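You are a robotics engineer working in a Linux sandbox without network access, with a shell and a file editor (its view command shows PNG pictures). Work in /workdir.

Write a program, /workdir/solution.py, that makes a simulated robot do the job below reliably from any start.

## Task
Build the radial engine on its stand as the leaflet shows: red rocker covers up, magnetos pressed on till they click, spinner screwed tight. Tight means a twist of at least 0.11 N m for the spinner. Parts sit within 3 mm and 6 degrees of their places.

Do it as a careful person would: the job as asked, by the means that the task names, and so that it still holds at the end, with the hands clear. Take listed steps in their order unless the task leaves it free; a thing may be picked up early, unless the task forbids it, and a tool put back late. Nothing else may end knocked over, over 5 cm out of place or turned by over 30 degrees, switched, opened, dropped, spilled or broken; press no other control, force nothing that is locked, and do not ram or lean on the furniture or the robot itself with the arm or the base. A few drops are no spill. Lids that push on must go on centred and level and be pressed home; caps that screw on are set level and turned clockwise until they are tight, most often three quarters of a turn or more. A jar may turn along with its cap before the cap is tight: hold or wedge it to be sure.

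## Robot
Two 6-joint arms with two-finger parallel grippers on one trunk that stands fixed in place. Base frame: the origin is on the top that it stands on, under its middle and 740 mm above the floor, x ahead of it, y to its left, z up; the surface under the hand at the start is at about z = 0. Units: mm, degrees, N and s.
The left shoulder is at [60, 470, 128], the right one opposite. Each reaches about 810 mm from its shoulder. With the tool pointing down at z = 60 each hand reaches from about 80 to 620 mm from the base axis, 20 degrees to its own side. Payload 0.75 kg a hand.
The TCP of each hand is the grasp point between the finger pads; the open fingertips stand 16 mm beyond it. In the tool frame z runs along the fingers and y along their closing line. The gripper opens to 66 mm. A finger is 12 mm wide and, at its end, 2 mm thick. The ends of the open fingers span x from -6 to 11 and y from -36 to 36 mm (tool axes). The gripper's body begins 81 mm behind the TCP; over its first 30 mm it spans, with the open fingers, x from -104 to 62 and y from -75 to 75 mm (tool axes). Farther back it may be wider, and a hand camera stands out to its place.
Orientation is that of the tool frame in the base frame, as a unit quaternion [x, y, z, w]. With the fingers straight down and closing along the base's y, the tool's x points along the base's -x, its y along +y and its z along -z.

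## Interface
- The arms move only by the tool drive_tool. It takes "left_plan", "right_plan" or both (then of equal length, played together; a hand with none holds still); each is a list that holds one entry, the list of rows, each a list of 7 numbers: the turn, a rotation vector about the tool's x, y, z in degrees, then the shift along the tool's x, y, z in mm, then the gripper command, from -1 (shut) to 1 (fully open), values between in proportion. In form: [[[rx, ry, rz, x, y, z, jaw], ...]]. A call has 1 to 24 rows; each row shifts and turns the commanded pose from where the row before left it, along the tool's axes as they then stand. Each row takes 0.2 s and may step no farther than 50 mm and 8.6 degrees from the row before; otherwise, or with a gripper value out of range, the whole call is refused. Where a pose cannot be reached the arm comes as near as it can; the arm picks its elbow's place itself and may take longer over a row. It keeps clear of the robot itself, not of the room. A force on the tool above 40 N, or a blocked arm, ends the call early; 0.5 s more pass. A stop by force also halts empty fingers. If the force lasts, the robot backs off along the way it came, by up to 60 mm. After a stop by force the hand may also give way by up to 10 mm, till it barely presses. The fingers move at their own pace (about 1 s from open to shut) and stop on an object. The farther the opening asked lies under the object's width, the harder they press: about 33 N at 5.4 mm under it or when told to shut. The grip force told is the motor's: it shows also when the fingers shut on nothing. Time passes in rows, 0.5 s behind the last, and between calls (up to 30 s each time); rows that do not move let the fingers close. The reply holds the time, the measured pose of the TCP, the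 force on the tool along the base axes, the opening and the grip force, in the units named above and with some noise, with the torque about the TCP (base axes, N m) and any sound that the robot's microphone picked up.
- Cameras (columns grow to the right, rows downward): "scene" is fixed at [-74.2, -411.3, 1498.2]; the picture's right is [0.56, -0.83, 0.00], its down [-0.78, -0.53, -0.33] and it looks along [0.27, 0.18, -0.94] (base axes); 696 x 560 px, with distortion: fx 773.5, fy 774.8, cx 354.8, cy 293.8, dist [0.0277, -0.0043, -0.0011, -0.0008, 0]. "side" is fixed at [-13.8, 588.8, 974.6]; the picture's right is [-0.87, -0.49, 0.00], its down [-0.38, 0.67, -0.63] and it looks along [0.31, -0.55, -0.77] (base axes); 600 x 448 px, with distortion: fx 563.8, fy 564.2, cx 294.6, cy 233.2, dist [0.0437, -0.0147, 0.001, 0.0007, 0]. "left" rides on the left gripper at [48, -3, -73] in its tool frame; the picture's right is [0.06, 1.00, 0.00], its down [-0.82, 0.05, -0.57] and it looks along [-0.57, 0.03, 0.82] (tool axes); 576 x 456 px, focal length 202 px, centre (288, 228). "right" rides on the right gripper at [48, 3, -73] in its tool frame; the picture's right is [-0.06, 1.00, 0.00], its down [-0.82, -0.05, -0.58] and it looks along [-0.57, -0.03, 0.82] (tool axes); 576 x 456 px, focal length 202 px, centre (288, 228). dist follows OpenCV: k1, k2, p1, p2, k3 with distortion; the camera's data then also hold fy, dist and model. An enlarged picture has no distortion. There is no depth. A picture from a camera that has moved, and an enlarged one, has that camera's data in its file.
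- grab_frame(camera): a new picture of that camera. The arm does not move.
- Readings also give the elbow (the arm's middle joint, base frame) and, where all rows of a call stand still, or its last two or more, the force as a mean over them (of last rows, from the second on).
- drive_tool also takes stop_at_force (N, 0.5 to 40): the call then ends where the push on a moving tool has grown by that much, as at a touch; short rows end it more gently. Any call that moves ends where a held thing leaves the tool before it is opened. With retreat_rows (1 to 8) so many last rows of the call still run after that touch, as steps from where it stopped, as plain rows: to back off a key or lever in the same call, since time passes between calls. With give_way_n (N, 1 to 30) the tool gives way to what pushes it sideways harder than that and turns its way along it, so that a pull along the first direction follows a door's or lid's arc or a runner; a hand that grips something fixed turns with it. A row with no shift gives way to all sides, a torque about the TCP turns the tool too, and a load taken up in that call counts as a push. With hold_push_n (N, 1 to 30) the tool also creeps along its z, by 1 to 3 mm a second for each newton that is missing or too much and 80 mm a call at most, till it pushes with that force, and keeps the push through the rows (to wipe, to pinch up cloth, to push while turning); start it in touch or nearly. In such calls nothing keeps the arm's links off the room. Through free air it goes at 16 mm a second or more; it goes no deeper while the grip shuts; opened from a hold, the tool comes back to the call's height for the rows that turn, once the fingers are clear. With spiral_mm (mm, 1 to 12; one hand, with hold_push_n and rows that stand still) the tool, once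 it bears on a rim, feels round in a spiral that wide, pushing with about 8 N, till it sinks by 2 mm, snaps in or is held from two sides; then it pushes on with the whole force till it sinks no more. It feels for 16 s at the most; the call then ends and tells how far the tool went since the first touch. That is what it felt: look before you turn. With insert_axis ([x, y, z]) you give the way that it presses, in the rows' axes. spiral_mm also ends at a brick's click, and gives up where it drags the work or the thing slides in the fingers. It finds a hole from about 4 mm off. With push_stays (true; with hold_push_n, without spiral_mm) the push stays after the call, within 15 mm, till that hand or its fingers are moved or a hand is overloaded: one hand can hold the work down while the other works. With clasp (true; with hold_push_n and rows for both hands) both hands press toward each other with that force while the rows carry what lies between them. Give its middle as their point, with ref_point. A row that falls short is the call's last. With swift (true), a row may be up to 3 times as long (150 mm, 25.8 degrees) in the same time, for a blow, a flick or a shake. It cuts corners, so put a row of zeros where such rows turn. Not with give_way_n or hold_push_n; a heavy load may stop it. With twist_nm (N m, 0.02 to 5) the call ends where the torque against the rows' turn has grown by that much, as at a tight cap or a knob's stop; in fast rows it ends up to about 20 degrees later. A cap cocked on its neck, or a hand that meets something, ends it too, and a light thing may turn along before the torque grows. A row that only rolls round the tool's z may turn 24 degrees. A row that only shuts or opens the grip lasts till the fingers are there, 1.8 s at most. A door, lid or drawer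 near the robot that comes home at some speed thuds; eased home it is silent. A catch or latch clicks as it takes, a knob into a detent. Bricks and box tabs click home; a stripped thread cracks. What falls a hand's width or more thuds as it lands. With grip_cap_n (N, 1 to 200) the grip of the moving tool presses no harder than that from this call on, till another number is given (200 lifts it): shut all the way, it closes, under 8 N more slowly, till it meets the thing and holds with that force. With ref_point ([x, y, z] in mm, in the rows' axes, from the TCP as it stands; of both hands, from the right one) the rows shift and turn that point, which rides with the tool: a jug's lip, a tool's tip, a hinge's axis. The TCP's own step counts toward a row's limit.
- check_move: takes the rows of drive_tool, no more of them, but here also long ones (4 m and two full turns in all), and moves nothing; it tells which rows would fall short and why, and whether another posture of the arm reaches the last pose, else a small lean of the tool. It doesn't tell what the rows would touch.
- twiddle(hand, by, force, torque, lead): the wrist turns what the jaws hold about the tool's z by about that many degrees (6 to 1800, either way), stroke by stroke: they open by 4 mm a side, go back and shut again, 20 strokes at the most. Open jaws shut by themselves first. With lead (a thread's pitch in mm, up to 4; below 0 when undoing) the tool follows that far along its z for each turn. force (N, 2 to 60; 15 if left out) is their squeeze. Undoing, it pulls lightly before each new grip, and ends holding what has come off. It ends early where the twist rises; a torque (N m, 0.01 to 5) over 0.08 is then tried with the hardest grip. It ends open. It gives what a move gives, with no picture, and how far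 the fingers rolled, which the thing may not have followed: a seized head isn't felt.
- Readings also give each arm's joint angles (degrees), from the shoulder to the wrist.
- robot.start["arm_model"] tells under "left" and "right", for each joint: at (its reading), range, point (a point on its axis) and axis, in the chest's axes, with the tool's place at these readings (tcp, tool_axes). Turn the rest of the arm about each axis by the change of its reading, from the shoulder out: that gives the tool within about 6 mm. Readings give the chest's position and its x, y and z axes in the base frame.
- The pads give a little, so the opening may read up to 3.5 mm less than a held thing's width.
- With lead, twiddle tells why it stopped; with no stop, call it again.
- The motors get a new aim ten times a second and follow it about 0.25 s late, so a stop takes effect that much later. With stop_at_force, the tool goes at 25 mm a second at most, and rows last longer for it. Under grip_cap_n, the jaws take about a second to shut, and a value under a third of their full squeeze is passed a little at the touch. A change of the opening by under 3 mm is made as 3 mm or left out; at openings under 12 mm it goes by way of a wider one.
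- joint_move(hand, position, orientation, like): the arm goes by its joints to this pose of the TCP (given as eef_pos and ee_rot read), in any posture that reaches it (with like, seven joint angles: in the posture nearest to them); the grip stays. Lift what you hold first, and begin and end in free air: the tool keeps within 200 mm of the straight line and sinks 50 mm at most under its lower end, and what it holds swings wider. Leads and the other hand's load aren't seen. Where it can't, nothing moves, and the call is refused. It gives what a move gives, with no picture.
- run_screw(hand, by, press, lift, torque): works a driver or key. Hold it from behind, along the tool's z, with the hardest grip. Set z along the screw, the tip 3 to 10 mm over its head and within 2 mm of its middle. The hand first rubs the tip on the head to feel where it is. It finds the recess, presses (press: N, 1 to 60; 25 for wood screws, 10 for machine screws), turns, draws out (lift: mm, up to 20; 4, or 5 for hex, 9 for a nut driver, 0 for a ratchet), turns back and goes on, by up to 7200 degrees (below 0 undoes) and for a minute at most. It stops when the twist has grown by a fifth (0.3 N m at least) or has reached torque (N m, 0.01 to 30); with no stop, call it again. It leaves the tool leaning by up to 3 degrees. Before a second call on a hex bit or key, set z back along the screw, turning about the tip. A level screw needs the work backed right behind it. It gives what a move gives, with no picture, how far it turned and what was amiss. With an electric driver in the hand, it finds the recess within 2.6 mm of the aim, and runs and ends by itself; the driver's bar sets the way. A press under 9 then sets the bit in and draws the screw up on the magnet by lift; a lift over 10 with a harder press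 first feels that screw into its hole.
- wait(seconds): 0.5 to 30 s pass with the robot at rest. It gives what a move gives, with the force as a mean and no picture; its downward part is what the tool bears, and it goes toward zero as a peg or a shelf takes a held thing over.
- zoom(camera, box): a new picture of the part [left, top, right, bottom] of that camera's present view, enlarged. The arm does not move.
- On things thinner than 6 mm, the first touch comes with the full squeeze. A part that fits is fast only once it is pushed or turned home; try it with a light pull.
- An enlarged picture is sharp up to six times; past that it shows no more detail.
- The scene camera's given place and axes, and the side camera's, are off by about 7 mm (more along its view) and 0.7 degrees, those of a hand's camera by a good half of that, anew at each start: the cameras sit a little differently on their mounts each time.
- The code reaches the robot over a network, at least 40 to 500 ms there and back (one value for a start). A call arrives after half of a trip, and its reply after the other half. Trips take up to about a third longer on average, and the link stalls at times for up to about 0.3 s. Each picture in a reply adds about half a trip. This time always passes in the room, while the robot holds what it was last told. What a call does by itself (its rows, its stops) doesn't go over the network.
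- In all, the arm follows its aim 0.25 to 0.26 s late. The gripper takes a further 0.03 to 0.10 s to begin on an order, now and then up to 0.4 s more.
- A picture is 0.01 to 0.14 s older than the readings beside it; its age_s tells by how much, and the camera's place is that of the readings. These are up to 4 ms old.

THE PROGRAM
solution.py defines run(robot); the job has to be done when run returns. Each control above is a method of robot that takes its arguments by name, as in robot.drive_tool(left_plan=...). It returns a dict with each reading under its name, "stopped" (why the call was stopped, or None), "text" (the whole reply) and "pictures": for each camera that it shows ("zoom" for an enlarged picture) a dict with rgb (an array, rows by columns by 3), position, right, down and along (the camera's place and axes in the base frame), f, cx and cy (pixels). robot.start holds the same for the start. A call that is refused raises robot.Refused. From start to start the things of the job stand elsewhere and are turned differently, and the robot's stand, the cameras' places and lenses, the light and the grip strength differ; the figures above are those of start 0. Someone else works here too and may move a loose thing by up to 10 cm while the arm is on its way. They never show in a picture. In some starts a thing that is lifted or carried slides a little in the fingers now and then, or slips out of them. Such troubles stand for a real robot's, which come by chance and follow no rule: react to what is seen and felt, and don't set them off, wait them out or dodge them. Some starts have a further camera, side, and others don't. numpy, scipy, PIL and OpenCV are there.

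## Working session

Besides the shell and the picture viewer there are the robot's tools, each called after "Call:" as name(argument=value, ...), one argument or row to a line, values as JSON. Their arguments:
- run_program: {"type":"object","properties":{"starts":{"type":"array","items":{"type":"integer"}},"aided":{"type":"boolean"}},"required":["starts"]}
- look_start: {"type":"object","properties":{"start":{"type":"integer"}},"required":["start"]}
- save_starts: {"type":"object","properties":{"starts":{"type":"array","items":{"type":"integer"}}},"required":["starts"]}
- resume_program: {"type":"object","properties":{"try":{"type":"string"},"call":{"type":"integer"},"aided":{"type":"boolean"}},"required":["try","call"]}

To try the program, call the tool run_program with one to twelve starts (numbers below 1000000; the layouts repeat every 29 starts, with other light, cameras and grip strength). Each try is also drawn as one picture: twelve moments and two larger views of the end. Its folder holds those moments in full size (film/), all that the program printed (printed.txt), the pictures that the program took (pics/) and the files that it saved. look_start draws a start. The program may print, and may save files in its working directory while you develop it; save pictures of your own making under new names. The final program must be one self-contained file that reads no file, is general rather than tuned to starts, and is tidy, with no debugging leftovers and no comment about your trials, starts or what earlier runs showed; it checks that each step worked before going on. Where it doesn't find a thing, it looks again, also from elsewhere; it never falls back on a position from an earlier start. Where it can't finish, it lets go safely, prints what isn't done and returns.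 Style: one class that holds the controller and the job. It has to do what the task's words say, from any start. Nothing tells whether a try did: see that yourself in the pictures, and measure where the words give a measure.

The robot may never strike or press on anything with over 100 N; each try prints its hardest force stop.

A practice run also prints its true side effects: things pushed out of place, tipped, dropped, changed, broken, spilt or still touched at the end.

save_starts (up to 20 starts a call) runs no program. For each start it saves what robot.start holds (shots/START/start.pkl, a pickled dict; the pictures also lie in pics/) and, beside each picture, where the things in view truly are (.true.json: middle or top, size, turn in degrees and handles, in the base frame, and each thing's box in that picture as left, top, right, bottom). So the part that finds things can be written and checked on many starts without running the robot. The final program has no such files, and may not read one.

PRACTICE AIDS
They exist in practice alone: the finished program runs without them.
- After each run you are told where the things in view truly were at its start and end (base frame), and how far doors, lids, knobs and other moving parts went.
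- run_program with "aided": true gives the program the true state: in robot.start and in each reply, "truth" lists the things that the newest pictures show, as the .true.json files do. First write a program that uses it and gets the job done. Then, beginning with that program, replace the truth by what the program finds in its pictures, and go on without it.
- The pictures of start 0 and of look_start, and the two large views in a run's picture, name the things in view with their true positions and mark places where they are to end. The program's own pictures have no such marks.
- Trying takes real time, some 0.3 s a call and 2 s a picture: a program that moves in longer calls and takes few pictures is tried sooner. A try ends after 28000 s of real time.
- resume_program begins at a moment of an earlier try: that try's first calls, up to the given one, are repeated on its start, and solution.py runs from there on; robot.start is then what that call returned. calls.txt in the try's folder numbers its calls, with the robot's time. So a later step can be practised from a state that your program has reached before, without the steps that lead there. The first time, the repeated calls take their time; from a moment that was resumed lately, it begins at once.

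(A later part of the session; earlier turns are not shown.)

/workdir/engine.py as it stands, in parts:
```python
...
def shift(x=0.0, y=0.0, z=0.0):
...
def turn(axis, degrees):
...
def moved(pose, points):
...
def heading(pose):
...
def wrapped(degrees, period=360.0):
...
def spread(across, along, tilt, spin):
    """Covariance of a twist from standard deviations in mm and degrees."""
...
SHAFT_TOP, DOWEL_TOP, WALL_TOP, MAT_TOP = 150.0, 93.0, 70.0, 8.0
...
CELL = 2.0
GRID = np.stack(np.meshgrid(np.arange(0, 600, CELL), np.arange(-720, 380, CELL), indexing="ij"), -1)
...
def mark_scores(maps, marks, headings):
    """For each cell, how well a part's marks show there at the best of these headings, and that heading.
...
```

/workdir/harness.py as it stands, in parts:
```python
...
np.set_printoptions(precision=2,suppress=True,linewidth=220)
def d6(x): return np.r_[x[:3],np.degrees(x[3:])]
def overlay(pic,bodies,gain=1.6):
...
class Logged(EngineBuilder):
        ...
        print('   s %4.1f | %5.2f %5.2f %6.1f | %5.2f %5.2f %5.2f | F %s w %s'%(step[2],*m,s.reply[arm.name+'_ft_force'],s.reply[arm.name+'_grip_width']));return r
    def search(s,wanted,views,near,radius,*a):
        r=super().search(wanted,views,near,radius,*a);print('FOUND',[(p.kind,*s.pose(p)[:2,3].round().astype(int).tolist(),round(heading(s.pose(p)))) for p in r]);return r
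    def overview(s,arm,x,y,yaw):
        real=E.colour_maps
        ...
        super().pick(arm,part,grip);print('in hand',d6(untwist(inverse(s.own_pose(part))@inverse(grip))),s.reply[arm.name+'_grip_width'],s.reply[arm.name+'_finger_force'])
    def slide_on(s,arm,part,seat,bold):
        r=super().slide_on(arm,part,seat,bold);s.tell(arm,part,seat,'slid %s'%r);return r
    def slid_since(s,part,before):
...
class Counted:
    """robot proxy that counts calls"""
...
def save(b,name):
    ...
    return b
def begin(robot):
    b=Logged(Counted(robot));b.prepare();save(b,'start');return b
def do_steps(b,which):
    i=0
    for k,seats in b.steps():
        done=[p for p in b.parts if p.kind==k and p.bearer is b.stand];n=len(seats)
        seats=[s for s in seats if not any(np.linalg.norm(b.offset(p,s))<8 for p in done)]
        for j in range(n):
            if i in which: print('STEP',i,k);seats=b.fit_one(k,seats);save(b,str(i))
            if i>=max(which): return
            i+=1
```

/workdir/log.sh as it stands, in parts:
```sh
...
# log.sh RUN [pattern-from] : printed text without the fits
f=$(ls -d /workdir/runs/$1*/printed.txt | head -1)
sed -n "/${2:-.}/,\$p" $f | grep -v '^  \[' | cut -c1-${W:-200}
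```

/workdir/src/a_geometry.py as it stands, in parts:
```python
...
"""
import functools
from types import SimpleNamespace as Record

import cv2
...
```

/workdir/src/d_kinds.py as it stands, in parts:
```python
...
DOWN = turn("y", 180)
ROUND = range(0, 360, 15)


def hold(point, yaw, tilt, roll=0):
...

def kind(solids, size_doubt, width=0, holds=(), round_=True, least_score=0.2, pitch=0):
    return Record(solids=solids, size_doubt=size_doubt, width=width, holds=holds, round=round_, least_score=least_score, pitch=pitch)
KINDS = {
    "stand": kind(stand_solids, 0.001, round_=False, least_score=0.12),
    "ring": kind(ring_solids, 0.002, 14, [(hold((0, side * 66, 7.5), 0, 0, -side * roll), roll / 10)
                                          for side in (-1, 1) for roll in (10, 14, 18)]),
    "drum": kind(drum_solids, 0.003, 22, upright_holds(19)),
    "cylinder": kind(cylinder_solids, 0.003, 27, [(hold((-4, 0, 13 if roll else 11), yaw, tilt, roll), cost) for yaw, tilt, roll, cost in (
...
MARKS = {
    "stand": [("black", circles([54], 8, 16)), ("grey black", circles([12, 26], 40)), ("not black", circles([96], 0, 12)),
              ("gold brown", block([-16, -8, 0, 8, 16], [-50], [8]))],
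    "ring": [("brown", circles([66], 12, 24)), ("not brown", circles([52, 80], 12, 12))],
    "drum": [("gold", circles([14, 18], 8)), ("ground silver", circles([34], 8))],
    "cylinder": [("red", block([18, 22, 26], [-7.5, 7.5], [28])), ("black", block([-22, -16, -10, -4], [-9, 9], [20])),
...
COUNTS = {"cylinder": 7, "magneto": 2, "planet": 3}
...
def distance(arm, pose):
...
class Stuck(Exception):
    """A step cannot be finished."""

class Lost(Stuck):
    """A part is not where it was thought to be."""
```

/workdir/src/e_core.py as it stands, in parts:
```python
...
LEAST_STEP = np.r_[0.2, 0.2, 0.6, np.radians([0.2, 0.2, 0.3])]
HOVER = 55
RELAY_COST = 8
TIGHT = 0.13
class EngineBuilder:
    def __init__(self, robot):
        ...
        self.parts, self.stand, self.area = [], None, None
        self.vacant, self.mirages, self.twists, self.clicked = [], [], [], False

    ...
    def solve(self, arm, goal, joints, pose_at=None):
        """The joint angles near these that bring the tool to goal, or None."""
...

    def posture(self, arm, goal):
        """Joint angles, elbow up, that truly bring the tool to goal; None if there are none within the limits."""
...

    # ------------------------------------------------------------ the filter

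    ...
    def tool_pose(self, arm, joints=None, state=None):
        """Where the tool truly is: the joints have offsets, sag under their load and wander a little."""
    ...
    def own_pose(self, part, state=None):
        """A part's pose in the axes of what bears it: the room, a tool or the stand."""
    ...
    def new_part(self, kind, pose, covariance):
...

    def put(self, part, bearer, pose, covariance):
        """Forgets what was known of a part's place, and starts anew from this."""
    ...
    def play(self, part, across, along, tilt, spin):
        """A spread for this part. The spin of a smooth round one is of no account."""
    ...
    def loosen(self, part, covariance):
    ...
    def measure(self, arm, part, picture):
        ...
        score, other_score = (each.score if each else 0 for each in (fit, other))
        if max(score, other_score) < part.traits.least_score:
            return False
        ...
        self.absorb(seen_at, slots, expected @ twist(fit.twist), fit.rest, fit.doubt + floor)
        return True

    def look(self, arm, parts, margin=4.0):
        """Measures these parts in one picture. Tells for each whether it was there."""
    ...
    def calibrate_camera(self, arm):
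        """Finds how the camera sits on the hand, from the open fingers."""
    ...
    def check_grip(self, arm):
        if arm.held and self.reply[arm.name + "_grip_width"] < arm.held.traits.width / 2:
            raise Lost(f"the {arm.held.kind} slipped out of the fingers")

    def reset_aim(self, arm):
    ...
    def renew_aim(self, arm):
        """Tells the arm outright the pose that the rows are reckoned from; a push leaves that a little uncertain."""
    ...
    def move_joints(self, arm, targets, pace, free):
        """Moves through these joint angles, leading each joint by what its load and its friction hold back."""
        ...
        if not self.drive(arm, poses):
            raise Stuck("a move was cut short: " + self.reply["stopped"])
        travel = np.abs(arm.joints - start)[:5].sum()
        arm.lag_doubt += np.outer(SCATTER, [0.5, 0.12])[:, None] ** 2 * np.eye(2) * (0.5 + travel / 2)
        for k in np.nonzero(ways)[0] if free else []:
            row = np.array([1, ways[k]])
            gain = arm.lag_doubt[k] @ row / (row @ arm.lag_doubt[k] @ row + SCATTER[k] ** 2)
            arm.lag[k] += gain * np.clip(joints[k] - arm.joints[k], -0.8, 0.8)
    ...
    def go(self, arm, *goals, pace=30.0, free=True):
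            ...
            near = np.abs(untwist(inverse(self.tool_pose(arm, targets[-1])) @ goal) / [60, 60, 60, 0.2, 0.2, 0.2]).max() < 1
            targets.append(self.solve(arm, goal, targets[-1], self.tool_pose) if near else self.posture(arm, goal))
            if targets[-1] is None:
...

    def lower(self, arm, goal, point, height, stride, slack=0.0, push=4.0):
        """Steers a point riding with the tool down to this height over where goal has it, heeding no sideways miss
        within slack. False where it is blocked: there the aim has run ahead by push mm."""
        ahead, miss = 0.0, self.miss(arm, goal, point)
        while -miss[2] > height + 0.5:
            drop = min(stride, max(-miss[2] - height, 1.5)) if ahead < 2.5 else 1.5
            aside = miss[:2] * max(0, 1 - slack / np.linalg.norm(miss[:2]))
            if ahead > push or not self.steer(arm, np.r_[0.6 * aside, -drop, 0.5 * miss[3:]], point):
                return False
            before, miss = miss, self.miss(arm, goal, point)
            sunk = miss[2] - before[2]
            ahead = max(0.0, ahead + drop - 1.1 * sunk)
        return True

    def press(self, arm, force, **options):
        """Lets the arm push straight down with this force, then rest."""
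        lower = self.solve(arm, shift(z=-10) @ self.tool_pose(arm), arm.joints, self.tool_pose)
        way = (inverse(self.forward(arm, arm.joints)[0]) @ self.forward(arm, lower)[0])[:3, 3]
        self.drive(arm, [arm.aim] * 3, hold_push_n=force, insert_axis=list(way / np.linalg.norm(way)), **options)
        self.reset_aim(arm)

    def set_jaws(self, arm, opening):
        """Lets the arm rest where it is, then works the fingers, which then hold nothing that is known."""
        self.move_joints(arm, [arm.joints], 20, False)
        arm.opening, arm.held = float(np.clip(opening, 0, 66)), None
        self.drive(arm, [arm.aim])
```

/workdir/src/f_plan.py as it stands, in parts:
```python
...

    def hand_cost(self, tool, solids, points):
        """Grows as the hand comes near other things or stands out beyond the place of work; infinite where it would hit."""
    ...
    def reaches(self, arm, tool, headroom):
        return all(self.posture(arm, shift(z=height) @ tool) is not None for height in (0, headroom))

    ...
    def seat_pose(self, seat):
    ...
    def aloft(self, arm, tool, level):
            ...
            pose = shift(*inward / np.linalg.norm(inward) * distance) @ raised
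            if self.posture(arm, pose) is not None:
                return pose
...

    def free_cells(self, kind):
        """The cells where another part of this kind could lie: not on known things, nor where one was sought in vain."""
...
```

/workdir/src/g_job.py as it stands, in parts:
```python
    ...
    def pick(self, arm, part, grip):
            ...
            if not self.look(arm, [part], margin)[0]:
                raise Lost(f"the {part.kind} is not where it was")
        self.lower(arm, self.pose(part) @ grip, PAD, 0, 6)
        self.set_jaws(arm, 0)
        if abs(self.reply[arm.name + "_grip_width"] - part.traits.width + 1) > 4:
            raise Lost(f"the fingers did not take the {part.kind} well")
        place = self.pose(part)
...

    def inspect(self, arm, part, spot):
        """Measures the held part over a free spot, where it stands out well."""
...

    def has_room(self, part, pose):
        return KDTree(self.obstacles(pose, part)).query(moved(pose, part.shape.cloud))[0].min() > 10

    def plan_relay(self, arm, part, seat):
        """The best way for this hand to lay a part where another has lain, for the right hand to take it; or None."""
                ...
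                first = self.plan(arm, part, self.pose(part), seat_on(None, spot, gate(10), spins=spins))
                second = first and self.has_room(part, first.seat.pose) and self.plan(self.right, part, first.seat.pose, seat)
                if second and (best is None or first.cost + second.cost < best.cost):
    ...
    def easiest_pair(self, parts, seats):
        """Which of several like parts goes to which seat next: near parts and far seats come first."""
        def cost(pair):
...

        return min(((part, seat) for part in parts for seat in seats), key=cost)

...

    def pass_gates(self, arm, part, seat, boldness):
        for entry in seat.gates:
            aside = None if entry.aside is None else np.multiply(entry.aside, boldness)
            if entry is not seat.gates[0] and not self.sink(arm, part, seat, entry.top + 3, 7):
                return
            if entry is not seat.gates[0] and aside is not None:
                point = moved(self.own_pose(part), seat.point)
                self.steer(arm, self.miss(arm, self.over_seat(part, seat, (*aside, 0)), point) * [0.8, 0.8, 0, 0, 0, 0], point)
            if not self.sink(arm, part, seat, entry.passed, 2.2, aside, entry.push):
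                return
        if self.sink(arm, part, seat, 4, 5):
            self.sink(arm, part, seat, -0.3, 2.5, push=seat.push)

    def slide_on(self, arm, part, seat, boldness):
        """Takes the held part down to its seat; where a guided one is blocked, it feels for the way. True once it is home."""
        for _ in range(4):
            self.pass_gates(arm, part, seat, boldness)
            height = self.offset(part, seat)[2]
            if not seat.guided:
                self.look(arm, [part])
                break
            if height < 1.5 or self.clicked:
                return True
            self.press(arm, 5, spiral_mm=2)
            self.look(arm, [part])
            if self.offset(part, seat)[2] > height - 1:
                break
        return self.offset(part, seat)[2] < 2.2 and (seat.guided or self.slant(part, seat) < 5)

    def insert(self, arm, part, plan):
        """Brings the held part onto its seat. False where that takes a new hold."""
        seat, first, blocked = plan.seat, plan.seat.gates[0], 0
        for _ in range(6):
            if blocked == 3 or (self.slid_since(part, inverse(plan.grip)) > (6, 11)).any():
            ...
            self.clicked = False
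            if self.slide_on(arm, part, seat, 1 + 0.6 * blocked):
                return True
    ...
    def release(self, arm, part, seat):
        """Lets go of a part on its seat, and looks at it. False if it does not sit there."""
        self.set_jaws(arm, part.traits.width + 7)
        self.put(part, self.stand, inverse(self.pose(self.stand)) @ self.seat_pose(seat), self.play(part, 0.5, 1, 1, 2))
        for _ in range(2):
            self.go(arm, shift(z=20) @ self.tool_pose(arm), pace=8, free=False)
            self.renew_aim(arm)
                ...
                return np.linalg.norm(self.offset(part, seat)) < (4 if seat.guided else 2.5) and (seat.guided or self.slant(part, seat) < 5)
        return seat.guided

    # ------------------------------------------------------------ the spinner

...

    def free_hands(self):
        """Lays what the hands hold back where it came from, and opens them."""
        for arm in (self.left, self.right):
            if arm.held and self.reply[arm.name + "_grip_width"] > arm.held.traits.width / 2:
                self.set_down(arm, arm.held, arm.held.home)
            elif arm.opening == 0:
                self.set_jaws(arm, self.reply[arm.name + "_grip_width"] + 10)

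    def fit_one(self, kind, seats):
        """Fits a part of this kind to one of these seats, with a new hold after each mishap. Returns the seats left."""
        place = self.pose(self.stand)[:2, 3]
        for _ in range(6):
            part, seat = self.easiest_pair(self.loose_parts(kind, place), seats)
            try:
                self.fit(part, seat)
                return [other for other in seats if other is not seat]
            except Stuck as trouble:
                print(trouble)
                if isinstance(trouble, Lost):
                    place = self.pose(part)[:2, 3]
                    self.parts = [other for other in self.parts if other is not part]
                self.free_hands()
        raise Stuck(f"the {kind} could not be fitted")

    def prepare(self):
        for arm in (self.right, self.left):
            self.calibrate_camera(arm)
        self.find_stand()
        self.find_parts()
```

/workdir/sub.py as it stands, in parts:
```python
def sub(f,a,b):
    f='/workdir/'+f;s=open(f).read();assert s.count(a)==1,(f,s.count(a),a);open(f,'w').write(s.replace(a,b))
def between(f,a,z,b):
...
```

```bash
cd /workdir && cat > /tmp/e1.py <<'EOF'
import sys;sys.path.insert(0,'/workdir')
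from sub import *
# kinds
sub('src/d_kinds.py','least_score=0.2, pitch=0','least_score=0.25, pitch=0')
sub('src/d_kinds.py','round_=False, least_score=0.12)','round_=False, least_score=FAINT)')
sub('src/d_kinds.py','ROUND = range(0, 360, 15)\n','ROUND = range(0, 360, 15)\nFAINT = 0.12\n')
sub('src/d_kinds.py','side * 66, 7.5)','side * 66, 8.4)')
between('src/d_kinds.py','\n\nclass Lost(Stuck):',None,'')
# core
sub('src/e_core.py','''        self.vacant, self.mirages, self.twists, self.clicked = [], [], [], False''','''        self.last_seen, self.twists, self.clicked = None, [], False''')
between('src/e_core.py','    def posture(self, arm, goal):','    # ------------------------------------------------------------ the filter','''    def posture(self, arm, goal, seed=None, margin=1.0):
        """Joint angles, elbow up or near seed, that truly bring the tool to goal; None if there are none within the limits."""
        wrist = moved(goal, [0, 0, -200]) - arm.pivots[1]
        if np.linalg.norm(wrist) > 600 - margin:
            return None
        waist = np.degrees(np.arctan2(wrist[1], wrist[0]))
        elbow_up = np.array([waist, 15, 85, 0, 80, wrapped(waist - heading(goal) + 180)])
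        joints = self.solve(arm, goal, elbow_up if seed is None else seed, self.tool_pose)
        if joints is None:
            return None
        if seed is None:
            joints[5] = wrapped(joints[5])
        return joints if ((joints > arm.limits[:, 0] + margin) & (joints < arm.limits[:, 1] - margin)).all() else None

''')
sub('src/e_core.py','''        if max(score, other_score) < part.traits.least_score:''','''        if max(score, other_score) < (part.traits.least_score if part.bearer is None else FAINT):''')
sub('src/e_core.py','''    def put(self, part, bearer, pose, covariance):''','''    def forget(self, part):
        self.parts = [other for other in self.parts if other is not part]

    def lose(self, part, how):
        """Gives up a part's place, so that it is sought anew."""
        self.last_seen = self.pose(part)[:2, 3]
        self.forget(part)
        self.left.held = self.right.held = None
        raise Stuck(f"the {part.kind} {how}")

    def put(self, part, bearer, pose, covariance):''')
sub('src/e_core.py','''            raise Lost(f"the {arm.held.kind} slipped out of the fingers")''','''            self.lose(arm.held, "slipped out of the fingers")''')
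sub('src/e_core.py','''            raise Stuck("a move was cut short: " + self.reply["stopped"])
''','''            raise Stuck("a move was cut short: " + self.reply["stopped"])
        if free and np.abs(joints - arm.joints).max() > 3:
            self.reset_aim(arm)
            self.renew_aim(arm)
            return
''')
sub('src/e_core.py','''            targets.append(self.solve(arm, goal, targets[-1], self.tool_pose) if near else self.posture(arm, goal))''','''            targets.append(self.posture(arm, goal, targets[-1] if near else None))''')
between('src/e_core.py','    def lower(self, arm, goal','    def press(self','''    def lower(self, arm, goal, point, height, stride, slack=0.0, push=4.0):
        """Steers a point riding with the tool down to this height over where goal has it, heeding no sideways miss
        within slack. False where it is blocked: there the aim has run ahead by push mm, and more than friction resists."""
        ahead, miss = 0.0, self.miss(arm, goal, point)
        while -miss[2] > height + 0.5:
            drop = min(stride, max(-miss[2] - height, 1.5)) if ahead < 2.5 else 1.5
            aside = miss[:2] * max(0, 1 - slack / np.linalg.norm(miss[:2]))
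            force = self.reply[arm.name + "_ft_force"][2]
            if ahead > push + (0 if force > DRAG else 4) or (ahead > 0 and force > DRAG + 2.5 * push):
                return False
            if not self.steer(arm, np.r_[0.6 * aside, -drop, 0.5 * miss[3:]], point):
                return False
            before, miss = miss, self.miss(arm, goal, point)
            ahead = max(0.0, ahead + drop - 1.1 * (miss[2] - before[2]))
        return True

    def rest(self, arm):
        """Aims at where the arm is, so that it no longer presses."""
        self.move_joints(arm, [arm.joints], 20, False)

''')
sub('src/e_core.py','''        self.move_joints(arm, [arm.joints], 20, False)
        arm.opening, arm.held''','''        self.rest(arm)
        arm.opening, arm.held''')
sub('src/e_core.py','HOVER = 55\n','DRAG = 7\nHOVER = 55\n')
# plan
sub('src/f_plan.py','self.posture(arm, shift(z=height) @ tool) is not None','self.posture(arm, shift(z=height) @ tool, margin=4) is not None')
sub('src/f_plan.py','''            if self.posture(arm, pose) is not None:''','''            if self.posture(arm, pose, margin=2) is not None:''')
between('src/f_plan.py','    def free_cells(self, kind):',None,'''    def free_cells(self):
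        """The cells where a loose part could lie."""
        taken = np.zeros(GRID.shape[:2], np.uint8)
        for part in self.parts:
            cells = np.round((moved(self.pose(part), part.shape.cloud)[:, :2] - GRID[0, 0]) / CELL).astype(int)
            taken[tuple(cells.clip(0, np.array(taken.shape) - 1).T)] = 1
        free = cv2.distanceTransform(1 - taken, cv2.DIST_L2, 3) > 10 / CELL
        for arm in (self.left, self.right):
            free &= np.linalg.norm(GRID - arm.pivots[0][:2], axis=2) > 125
        return free & (GRID[..., 0] < 540)

    def guesses(self, maps, kind, near, radius):
        """Poses on the mats where a part of this kind may lie, the likeliest first."""
        headings = [0] if KINDS[kind].round else range(0, 180, 4) if kind == "propeller" else range(0, 360, 8)
        scores, angles = np.array([mark_scores(view, MARKS[kind], headings) for view in maps]).transpose(1, 0, 2, 3)
        best = cv2.GaussianBlur(scores.max(0), (0, 0), 0.8) / (1 + (np.linalg.norm(GRID - near, axis=2) / radius) ** 6)
        for _ in range(COUNTS.get(kind, 1) + 2):
            i, j = np.unravel_index((best * self.free_cells()).argmax(), best.shape)
            if best[i, j] < 0.1:
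                return
            yield shift(*GRID[i, j]) @ turn("z", angles[scores[:, i, j].argmax(), i, j])
            best[np.linalg.norm(GRID - GRID[i, j], axis=2) < 16] = 0

    def find_stand(self):
        """Finds the stand, and looks at it from several sides to learn the errors of the right arm."""
        for x, y in ((300, -220), (380, -260), (230, -200), (300, -400)):
            for pose in self.guesses([self.overview(self.right, x, y, 0)], "stand", (x, y), 400):
                self.stand = self.new_part("stand", pose, spread(30, 0.3, 0.15, 11))
                if self.look(self.right, [self.stand], 25)[0] and all(
                        self.look_at_stand(*view) for view in ((0, 0, 45), (70, 0, 30), (-40, 15, 25))):
                    return
                self.parts, self.stand = [], None
                break
        raise Stuck("the stand is not to be found")

    def look_at_stand(self, yaw, tilt, clearance):
        above = shift(*self.pose(self.stand)[:2, 3], SHAFT_TOP + clearance + 16) @ turn("z", yaw) @ turn("y", -tilt) @ DOWN
        self.go(self.right, self.aloft(self.right, above, 0))
        return self.look(self.right, [self.stand], 12)[0]

    def is_there(self, part):
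        """Looks at a part that is only guessed from close by. True if it is there, and is none of the known ones."""
        arm = self.right if distance(self.right, self.pose(part)) < 800 else self.left
        x, y = self.pose(part)[:2, 3] - arm.pivots[0][:2]
        arm.opening = 66
        above = shift(*self.pose(part)[:2, 3]) @ turn("z", np.degrees(np.arctan2(y, x))) @ shift(-30) @ DOWN
        self.travel(arm, self.aloft(arm, above, SHAFT_TOP + 25))
        return self.look(arm, [part], 18)[0] and np.mean(self.gaps(part, self.pose(part)) < 2.5) < 0.15

    def missing(self, kind):
        return COUNTS.get(kind, 1) - sum(part.kind == kind for part in self.parts)

    def search(self, views, near, radius, unevenness):
        """Looks from these places for the parts whose place is not known. They may lie so much off the level of the mats."""
        maps = [self.overview(*view) for view in views]
        for kind in filter(self.missing, MARKS):
            for pose in self.guesses(maps, kind, near, radius):
                part = self.new_part(kind, shift(z=MAT_TOP) @ pose, np.zeros((6, 6)))
                self.loosen(part, self.play(part, 5, unevenness, unevenness / 2, 8))
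                if not self.is_there(part):
                    self.forget(part)
                if not self.missing(kind):
                    break

    def find_parts(self):
        """Searches till no part is missing: round where one was lost, all over the table, and once more from other sides."""
        (x, y), right = self.pose(self.stand)[:2, 3], self.right
        searches = [([(right, x + ahead, y + aside, 0) for ahead, aside in ((-110, 100), (20, 60), (20, -240), (-110, -240))],
                     (x, y), 520, 4 if self.area else 0.3),
                    ([(right, x - 60, y + 170, 40), (right, x + 90, y - 100, 60), (right, x - 40, y - 160, -50),
                      (self.left, x, y + 330, -30)], (x, y), 650, 4)]
        if self.last_seen is not None:
            searches.insert(0, ([(right, *self.last_seen, 0)], self.last_seen, 160, 4))
        for search in searches:
            if any(map(self.missing, MARKS)):
                self.search(*search)
        self.last_seen = None

    def loose_parts(self, kind):
        """The parts of this kind that are still to be fitted."""
        def known():
            return [part for part in self.parts if part.kind == kind and part.bearer is None]

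        if self.last_seen is not None or not known():
            self.find_parts()
        if not known():
            raise Stuck(f"no {kind} is to be found")
        return known()
''')
sub('src/f_plan.py','''    def hand_cost(self''','''    def gaps(self, part, pose):
        """How far the points of a part that lay so would be from other things."""
        return KDTree(np.vstack([self.obstacles(pose, part), [0, 0, 0]])).query(moved(pose, part.shape.cloud))[0]

    def hand_cost(self''')
# job
between('src/g_job.py','    def has_room(self','    def plan_relay','')
sub('src/g_job.py','''                second = first and self.has_room(part, first.seat.pose) and self.plan(self.right, part, first.seat.pose, seat)''',
'''                second = first and self.gaps(part, first.seat.pose).min() > 10 and self.plan(self.right, part, first.seat.pose, seat)''')
sub('src/g_job.py','''                raise Lost(f"the {part.kind} is not where it was")
''','''                self.lose(part, "is not where it was")
        if self.posture(arm, self.pose(part) @ grip) is None:
            raise Stuck(f"the {part.kind} takes another hold")
''')
sub('src/g_job.py','''            raise Lost(f"the fingers did not take the {part.kind} well")''','''            self.lose(part, "did not come well between the fingers")''')
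between('src/g_job.py','    def pass_gates(self','    def insert(self','''    def pass_gates(self, arm, part, seat, boldness):
        for entry in seat.gates:
            entered = self.offset(part, seat)[2] < entry.top - 1
            aside = None if entry.aside is None else np.multiply(entry.aside, 0 if entered else boldness)
            if entry is not seat.gates[0] and not self.sink(arm, part, seat, entry.top + 3, 7):
                return
            if entry is not seat.gates[0] and aside is not None and self.offset(part, seat)[2] > entry.passed:
                point = moved(self.own_pose(part), seat.point)
                self.steer(arm, self.miss(arm, self.over_seat(part, seat, (*aside, 0)), point) * [0.8, 0.8, 0, 0, 0, 0], point)
            if not self.sink(arm, part, seat, entry.passed, 2.2, aside, entry.push):
                return
        if self.sink(arm, part, seat, 4, 5):
            self.sink(arm, part, seat, -0.3, 2.5, push=seat.push)

    def slide_on(self, arm, part, seat):
        """Takes the held part down to its seat. Where it is blocked, a guided one feels for the way, and another
        eases off and is lined up anew. True once it is home."""
        for attempt in range(4):
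            self.pass_gates(arm, part, seat, 1 + 0.5 * attempt)
            height = self.offset(part, seat)[2]
            if seat.guided and (height < 1.5 or self.clicked):
                return True
            if seat.guided:
                self.press(arm, 5, spiral_mm=2)
            else:
                self.rest(arm)
            self.look(arm, [part])
            if self.offset(part, seat)[2] > height - 1 if seat.guided else self.offset(part, seat)[2] < 1.5:
                break
        return self.offset(part, seat)[2] < 2.2 and (seat.guided or self.slant(part, seat) < 5)

''')
sub('src/g_job.py','self.slide_on(arm, part, seat, 1 + 0.6 * blocked)','self.slide_on(arm, part, seat)')
sub('src/g_job.py','''        """Lets go of a part on its seat, and looks at it. False if it does not sit there."""''','''        """Lets go of a part that was felt to be home, and looks at it. False if it is seen not to sit there."""''')
sub('src/g_job.py','''        return seat.guided

''','''        return True

''')
between('src/g_job.py','    def free_hands(self):',None,'''    def free_hands(self):
        """Lays what the hands hold back where it came from, and opens them."""
        for arm in (self.left, self.right):
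            if arm.held:
                self.set_down(arm, arm.held, arm.held.home)
            elif arm.opening == 0:
                self.set_jaws(arm, self.reply[arm.name + "_grip_width"] + 14)

    def persist(self, step, attempts):
        """Does a step with free hands, and again after each mishap. Returns what the step does."""
        for left in reversed(range(attempts)):
            try:
                self.free_hands()
                return step()
            except (Stuck, self.robot.Refused) as mishap:
                if not left:
                    raise Stuck(str(mishap)) from mishap
                print(f"Trying again: {mishap}.")

    def fit_one(self, kind, seats):
        """Fits a part of this kind to one of these seats. Returns the seats that are left."""
        part, seat = self.easiest_pair(self.loose_parts(kind), seats)
        self.fit(part, seat)
        return [other for other in seats if other is not seat]

    def prepare(self):
        for arm in (self.right, self.left):
            self.calibrate_camera(arm)
        self.find_stand()
        self.find_parts()
        places = np.array([self.pose(part)[:2, 3] for part in self.parts])
        self.area = Record(front=places[:, 0].max() + 25, right=min(places[:, 1].min() - 15, self.right.pivots[0][1] - 125))

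    def withdraw(self):
        for arm in (self.left, self.right):
            self.park(arm)

    def build(self):
        undone = [kind for kind in KINDS if kind != "stand"]
        try:
            self.persist(self.prepare, 2)
            for kind, seats in self.steps():
                while seats:
                    seats = self.persist(functools.partial(self.fit_one, kind, seats), 7)
                undone.remove(kind)
            print("The engine is built.")
        except Stuck as trouble:
            print(f"Giving up: {trouble}. Not done: {', '.join(undone)}.")
        try:
            self.persist(self.withdraw, 3)
        except Stuck as trouble:
            print(f"The hands are not clear: {trouble}.")


def run(robot):
    EngineBuilder(robot).build()
''')
EOF
python /tmp/e1.py && ./mk.sh && python -c "import engine" && cat pl.py
```

```text
from off import *
rot=float(sys.argv[2]) if len(sys.argv)>2 else 0
for n in eval(sys.argv[1]):
    b=offline(n);things={}
    for c in b.reply['pictures']:
        for t in json.load(open(f'shots/{n}/pics/000_{c}.true.json'))['things']: things[(t['name'],tuple(t['centre']))]=t
    for k,T in truth_parts(things.values()):
        p=b.new_part(k,T@turn('z',rot*(k=='stand')),np.eye(6)*1e-6)
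        if k=='stand': b.stand=p
    places=np.array([b.pose(p)[:2,3] for p in b.parts]);b.area=Record(front=places[:,0].max()+25,right=min(places[:,1].min()-15,-595))
    out=[];t0=time.time();tag=[]
    def pick(arm,part,grip): part.home=b.pose(part);tag.append(arm.name[0])
    b.park=lambda *a:None;b.pick=pick;b.set_down=lambda arm,part,spot:b.put(part,None,spot,np.eye(6)*1e-6)
    try:
      for k,seats in b.steps():
       if not [p for p in b.parts if p.kind==k]:
            out.append(k[:3]+'?')
            if k=='cover': break
       while seats and (loose:=[p for p in b.parts if p.kind==k and p.bearer is None]):
        part,seat=b.easiest_pair(loose,seats);seats=[s for s in seats if s is not seat];tag.clear();plan=b.take(part,seat)
        tool=b.pose(part)@plan.grip;pts=moved(tool,np.vstack(hand_solids(30)))
        tilt=np.degrees(np.arccos(-tool[2,2]))
        if k=='cylinder' and (plan.cost>2.5 or len(tag)>1): out.append('%s%s %.0f/%.0f%s'%(k[:3],''.join(tag[:-1]).upper(),plan.cost,tilt,' y%.0f'%pts[:,1].min() if pts[:,1].min()<-603 else ''))
        if k=='cylinder' and not seats: raise Stuck('ok')
        b.put(part,b.stand,inverse(b.pose(b.stand))@b.seat_pose(plan.seat),np.eye(6)*1e-6)
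    except Stuck as e: out.append(str(e))
    print(n,' '.join(out),'%.0fs'%(time.time()-t0),flush=True)
```

```bash
cd /workdir && cat > /tmp/e2.py <<'EOF'
import sys;sys.path.insert(0,'/workdir')
from sub import *
between('src/f_plan.py','            for pose in self.guesses([self.overview(self.right, x, y, 0)]','        raise Stuck("the stand is not','''            pose = next(self.guesses([self.overview(self.right, x, y, 0)], "stand", (x, y), 400), None)
            if pose is not None:
                self.stand = self.new_part("stand", pose, spread(30, 0.3, 0.15, 11))
                if self.look(self.right, [self.stand], 25)[0] and all(
                        self.look_at_stand(*view) for view in ((0, 0, 45), (70, 0, 30), (-40, 15, 25))):
                    return
                self.parts, self.stand = [], None
''')
between('src/f_plan.py','        arm = self.right if distance(self.right, self.pose(part)) < 800','    def missing','''        place = self.pose(part)[:2, 3]
        for arm, short in itertools.product((self.right, self.left), (30, 80, 130, 180, -20)):
            x, y = place - arm.pivots[0][:2]
            above = shift(*place, SHAFT_TOP + 41) @ turn("z", np.degrees(np.arctan2(y, x))) @ shift(-short) @ DOWN
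            if self.reaches(arm, above, 0):
                arm.opening = 66
                self.travel(arm, above)
                return self.look(arm, [part], 18)[0] and np.mean(self.gaps(part, self.pose(part)) < 2.5) < 0.15
        return False

''')
sub('src/a_geometry.py','import functools\n','import functools\nimport itertools\n')
sub('src/g_job.py','''        for arm in (self.right, self.left):
            self.calibrate_camera(arm)
        self.find_stand()
''','''        if not self.stand:
            for arm in (self.right, self.left):
                self.calibrate_camera(arm)
            self.find_stand()
''')
between('src/g_job.py','        for _ in range(2):\n            self.go(arm, shift(z=20)','    # ------------------------------------------------------------ the spinner','''        sits = True
        for _ in range(2):
            self.go(arm, shift(z=20) @ self.tool_pose(arm), pace=8, free=False)
            self.renew_aim(arm)
            self.look_at_engine(arm)
            if self.look(arm, [part])[0]:
                sits = self.is_home(part, seat, 4 if seat.guided else 2.5)
                if sits:
                    break
        return sits

''')
sub('src/g_job.py','''    def inspect(self''','''    def is_home(self, part, seat, within):
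        return np.linalg.norm(self.offset(part, seat)) < within and (seat.guided or self.slant(part, seat) < 5)

    def inspect(self''')
between('src/g_job.py','            if seat.guided and (height < 1.5','    def insert(self','''            if not seat.guided:
                self.rest(arm)
                self.look(arm, [part])
                if self.is_home(part, seat, 2.2):
                    return True
            elif height < 1.5 or self.clicked:
                return True
            else:
                self.press(arm, 5, spiral_mm=2)
                self.look(arm, [part])
                if self.offset(part, seat)[2] > height - 1:
                    break
        return seat.guided and self.offset(part, seat)[2] < 2.2

''')
between('src/g_job.py','        """Which of several like parts','        return min(((part, seat)','''        """Which of several like parts goes to which seat next: one that sits badly, then near parts and far seats."""
        def cost(pair):
            part, seat = pair
            plan = self.plan(self.right, part, self.pose(part), seat)
            return ((min(plan.cost, 50) if plan else 60) - 100 * (self.pose(part)[2, 3] > MAT_TOP + 20)
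                    + distance(self.right, self.pose(part)) / 100 - distance(self.right, self.seat_pose(seat)) / 10)

''')
# harness
sub('harness.py','def d6(x):','''import builtins
def print(*a):
    with open('log.txt','a') as f: builtins.print(*a,file=f)
def both(*a): print('!!',*a);builtins.print(*a)
E.print=both
def d6(x):''')
between('harness.py','    def search(s,wanted','    def overview','''    def is_there(s,part):
        a=s.pose(part);r=super().is_there(part);b=s.pose(part)
        print('FOUND' if r else 'MIRAGE',part.kind,a[:2,3].round(),round(heading(a)),'->',b[:3,3].round(1),round(heading(b)),'overlap %.2f'%np.mean(s.gaps(part,b)<2.5));return r
    def search(s,views,near,radius,u):
        print('SEARCH',[k for k in MARKS if s.missing(k)],near,len(views));super().search(views,near,radius,u)
    def prepare(s):
        super().prepare();save(s,'start')
    def fit_one(s,kind,seats):
        i=sum(p.bearer is s.stand for p in s.parts);print('STEP',i,kind);r=super().fit_one(kind,seats);save(s,str(i));return r
''')
sub('harness.py','''    def slide_on(s,arm,part,seat,bold):
        r=super().slide_on(arm,part,seat,bold)''','''    def slide_on(s,arm,part,seat):
        r=super().slide_on(arm,part,seat)''')
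between('harness.py','def begin(robot):',None,'''def begin(robot):
    b=Logged(Counted(robot));b.prepare();return b
def whole(robot):
    b=Logged(Counted(robot));b.build();save(b,'end');both('t',b.reply['t'],'real %.0f'%(time.time()-b.t0))
def do_steps(b,count=99):
    b.last_seen=getattr(b,'last_seen',None)
    for k,seats in b.steps():
        done=[p for p in b.parts if p.kind==k and p.bearer is b.stand]
        seats=[s for s in seats if not any(np.linalg.norm(b.offset(p,s))<8 for p in done)]
        while seats:
            seats=b.persist(functools.partial(b.fit_one,k,seats),7);count-=1
            if not count: return
    b.withdraw()
''')
sub('log.sh','f=$(ls -d /workdir/runs/$1*/printed.txt | head -1)','f=$(ls -d /workdir/runs/$1*/log.txt /workdir/runs/$1*/printed.txt 2>/dev/null| head -1)')
EOF
python /tmp/e2.py && ./mk.sh && python -c "import harness" && cat off.py && (for r in "range(0,8)" "range(8,15)" "range(15,22)" "range(22,29)"; do python pl.py "$r" > /tmp/pl_$RANDOM.txt 2>&1 & done; wait; cat /tmp/pl_*.txt | sort -n | cut -c1-150; rm /tmp/pl_*.txt); nproc
```

```text
from harness import *
def offline(n):
    st=pickle.load(open(f'/workdir/shots/{n}/start.pkl','rb'));return EngineBuilder(Record(start=st))
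    print(n,' '.join(out),'%.0fs'%(time.time()-t0),flush=True)
    print(n,' '.join(out),'%.0fs'%(time.time()-t0),flush=True)
    print(n,' '.join(out),'%.0fs'%(time.time()-t0),flush=True)
    print(n,' '.join(out),'%.0fs'%(time.time()-t0),flush=True)
    ~~~~~^^^^^^^^^^^^^^^^^^^^^^^^^^^^^^^^^^^^^^^^^^^^^^^^^^^^^
    ~~~~~^^^^^^^^^^^^^^^^^^^^^^^^^^^^^^^^^^^^^^^^^^^^^^^^^^^^^
    ~~~~~^^^^^^^^^^^^^^^^^^^^^^^^^^^^^^^^^^^^^^^^^^^^^^^^^^^^^
    ~~~~~^^^^^^^^^^^^^^^^^^^^^^^^^^^^^^^^^^^^^^^^^^^^^^^^^^^^^
  File "/workdir/pl.py", line 27, in <module>
  File "/workdir/pl.py", line 27, in <module>
  File "/workdir/pl.py", line 27, in <module>
  File "/workdir/pl.py", line 27, in <module>
Traceback (most recent call last):
Traceback (most recent call last):
Traceback (most recent call last):
Traceback (most recent call last):
TypeError: print() got an unexpected keyword argument 'flush'
TypeError: print() got an unexpected keyword argument 'flush'
TypeError: print() got an unexpected keyword argument 'flush'
TypeError: print() got an unexpected keyword argument 'flush'
2
```

```bash
cd /workdir && cat >> harness.py <<'EOF'
__all__=[k for k in globals() if not k.startswith('_') and k!='print']
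EOF
rm -f log.txt; (for r in "range(0,15)" "range(15,29)"; do python pl.py "$r" > /tmp/pl_$RANDOM.txt 2>&1 & done; wait; cat /tmp/pl_*.txt | sort -n | cut -c1-150; rm /tmp/pl_*.txt)
```

```text
0 cyl 3/8 cyl 3/8 ok 25s
1 cyl 3/8 cyl 12/17 ok 39s
2 cyl 3/8 cyl 3/8 cyl 3/8 ok 26s
3 ok 21s
4 cyl 5/17 ok 23s
5 cyl 3/18 cyl 3/8 cyl 3/8 ok 25s
6 cyl 3/8 cyl 3/8 ok 26s
7 cyl 18/23 ok 34s
8 cyl 3/14 ok 23s
9 cylL 1/18 cylL 1/24 ok 31s
10 cyl 4/23 ok 26s
11 cyl 3/8 ok 22s
12 cyl 5/17 cyl 4/8 ok 24s
13 cyl 3/8 cyl 3/8 ok 24s
14 cyl 3/8 cyl 10/17 cyl 3/14 ok 34s
15 cyl 3/8 cyl 3/8 ok 25s
16 cyl 3/8 cyl 3/8 cyl 4/23 ok 24s
17 cyl 3/14 ok 26s
18 cyl 3/8 cyl 3/8 cyl 3/8 ok 26s
19 cyl 3/8 cyl 3/32 cyl 5/17 ok 22s
20 cyl 3/18 cyl 4/8 ok 25s
21 cyl 3/18 cyl 3/8 ok 26s
22 cyl 3/8 ok 26s
23 cyl 3/14 ok 20s
24 cyl 3/8 ok 26s
25 cyl 3/8 cyl 3/14 ok 26s
26 cyl 3/14 ok 26s
27 cyl 5/17 cyl 5/17 cyl 3/8 cyl 4/23 cyl 4/23 ok 19s
28 cyl 3/14 ok 25s
```

```bash
cd /workdir && cat > solution.py <<'EOF'
import sys
sys.path.insert(0,'/workdir')
from harness import whole
def run(robot): whole(robot)
EOF
```

```text
(no output)
```

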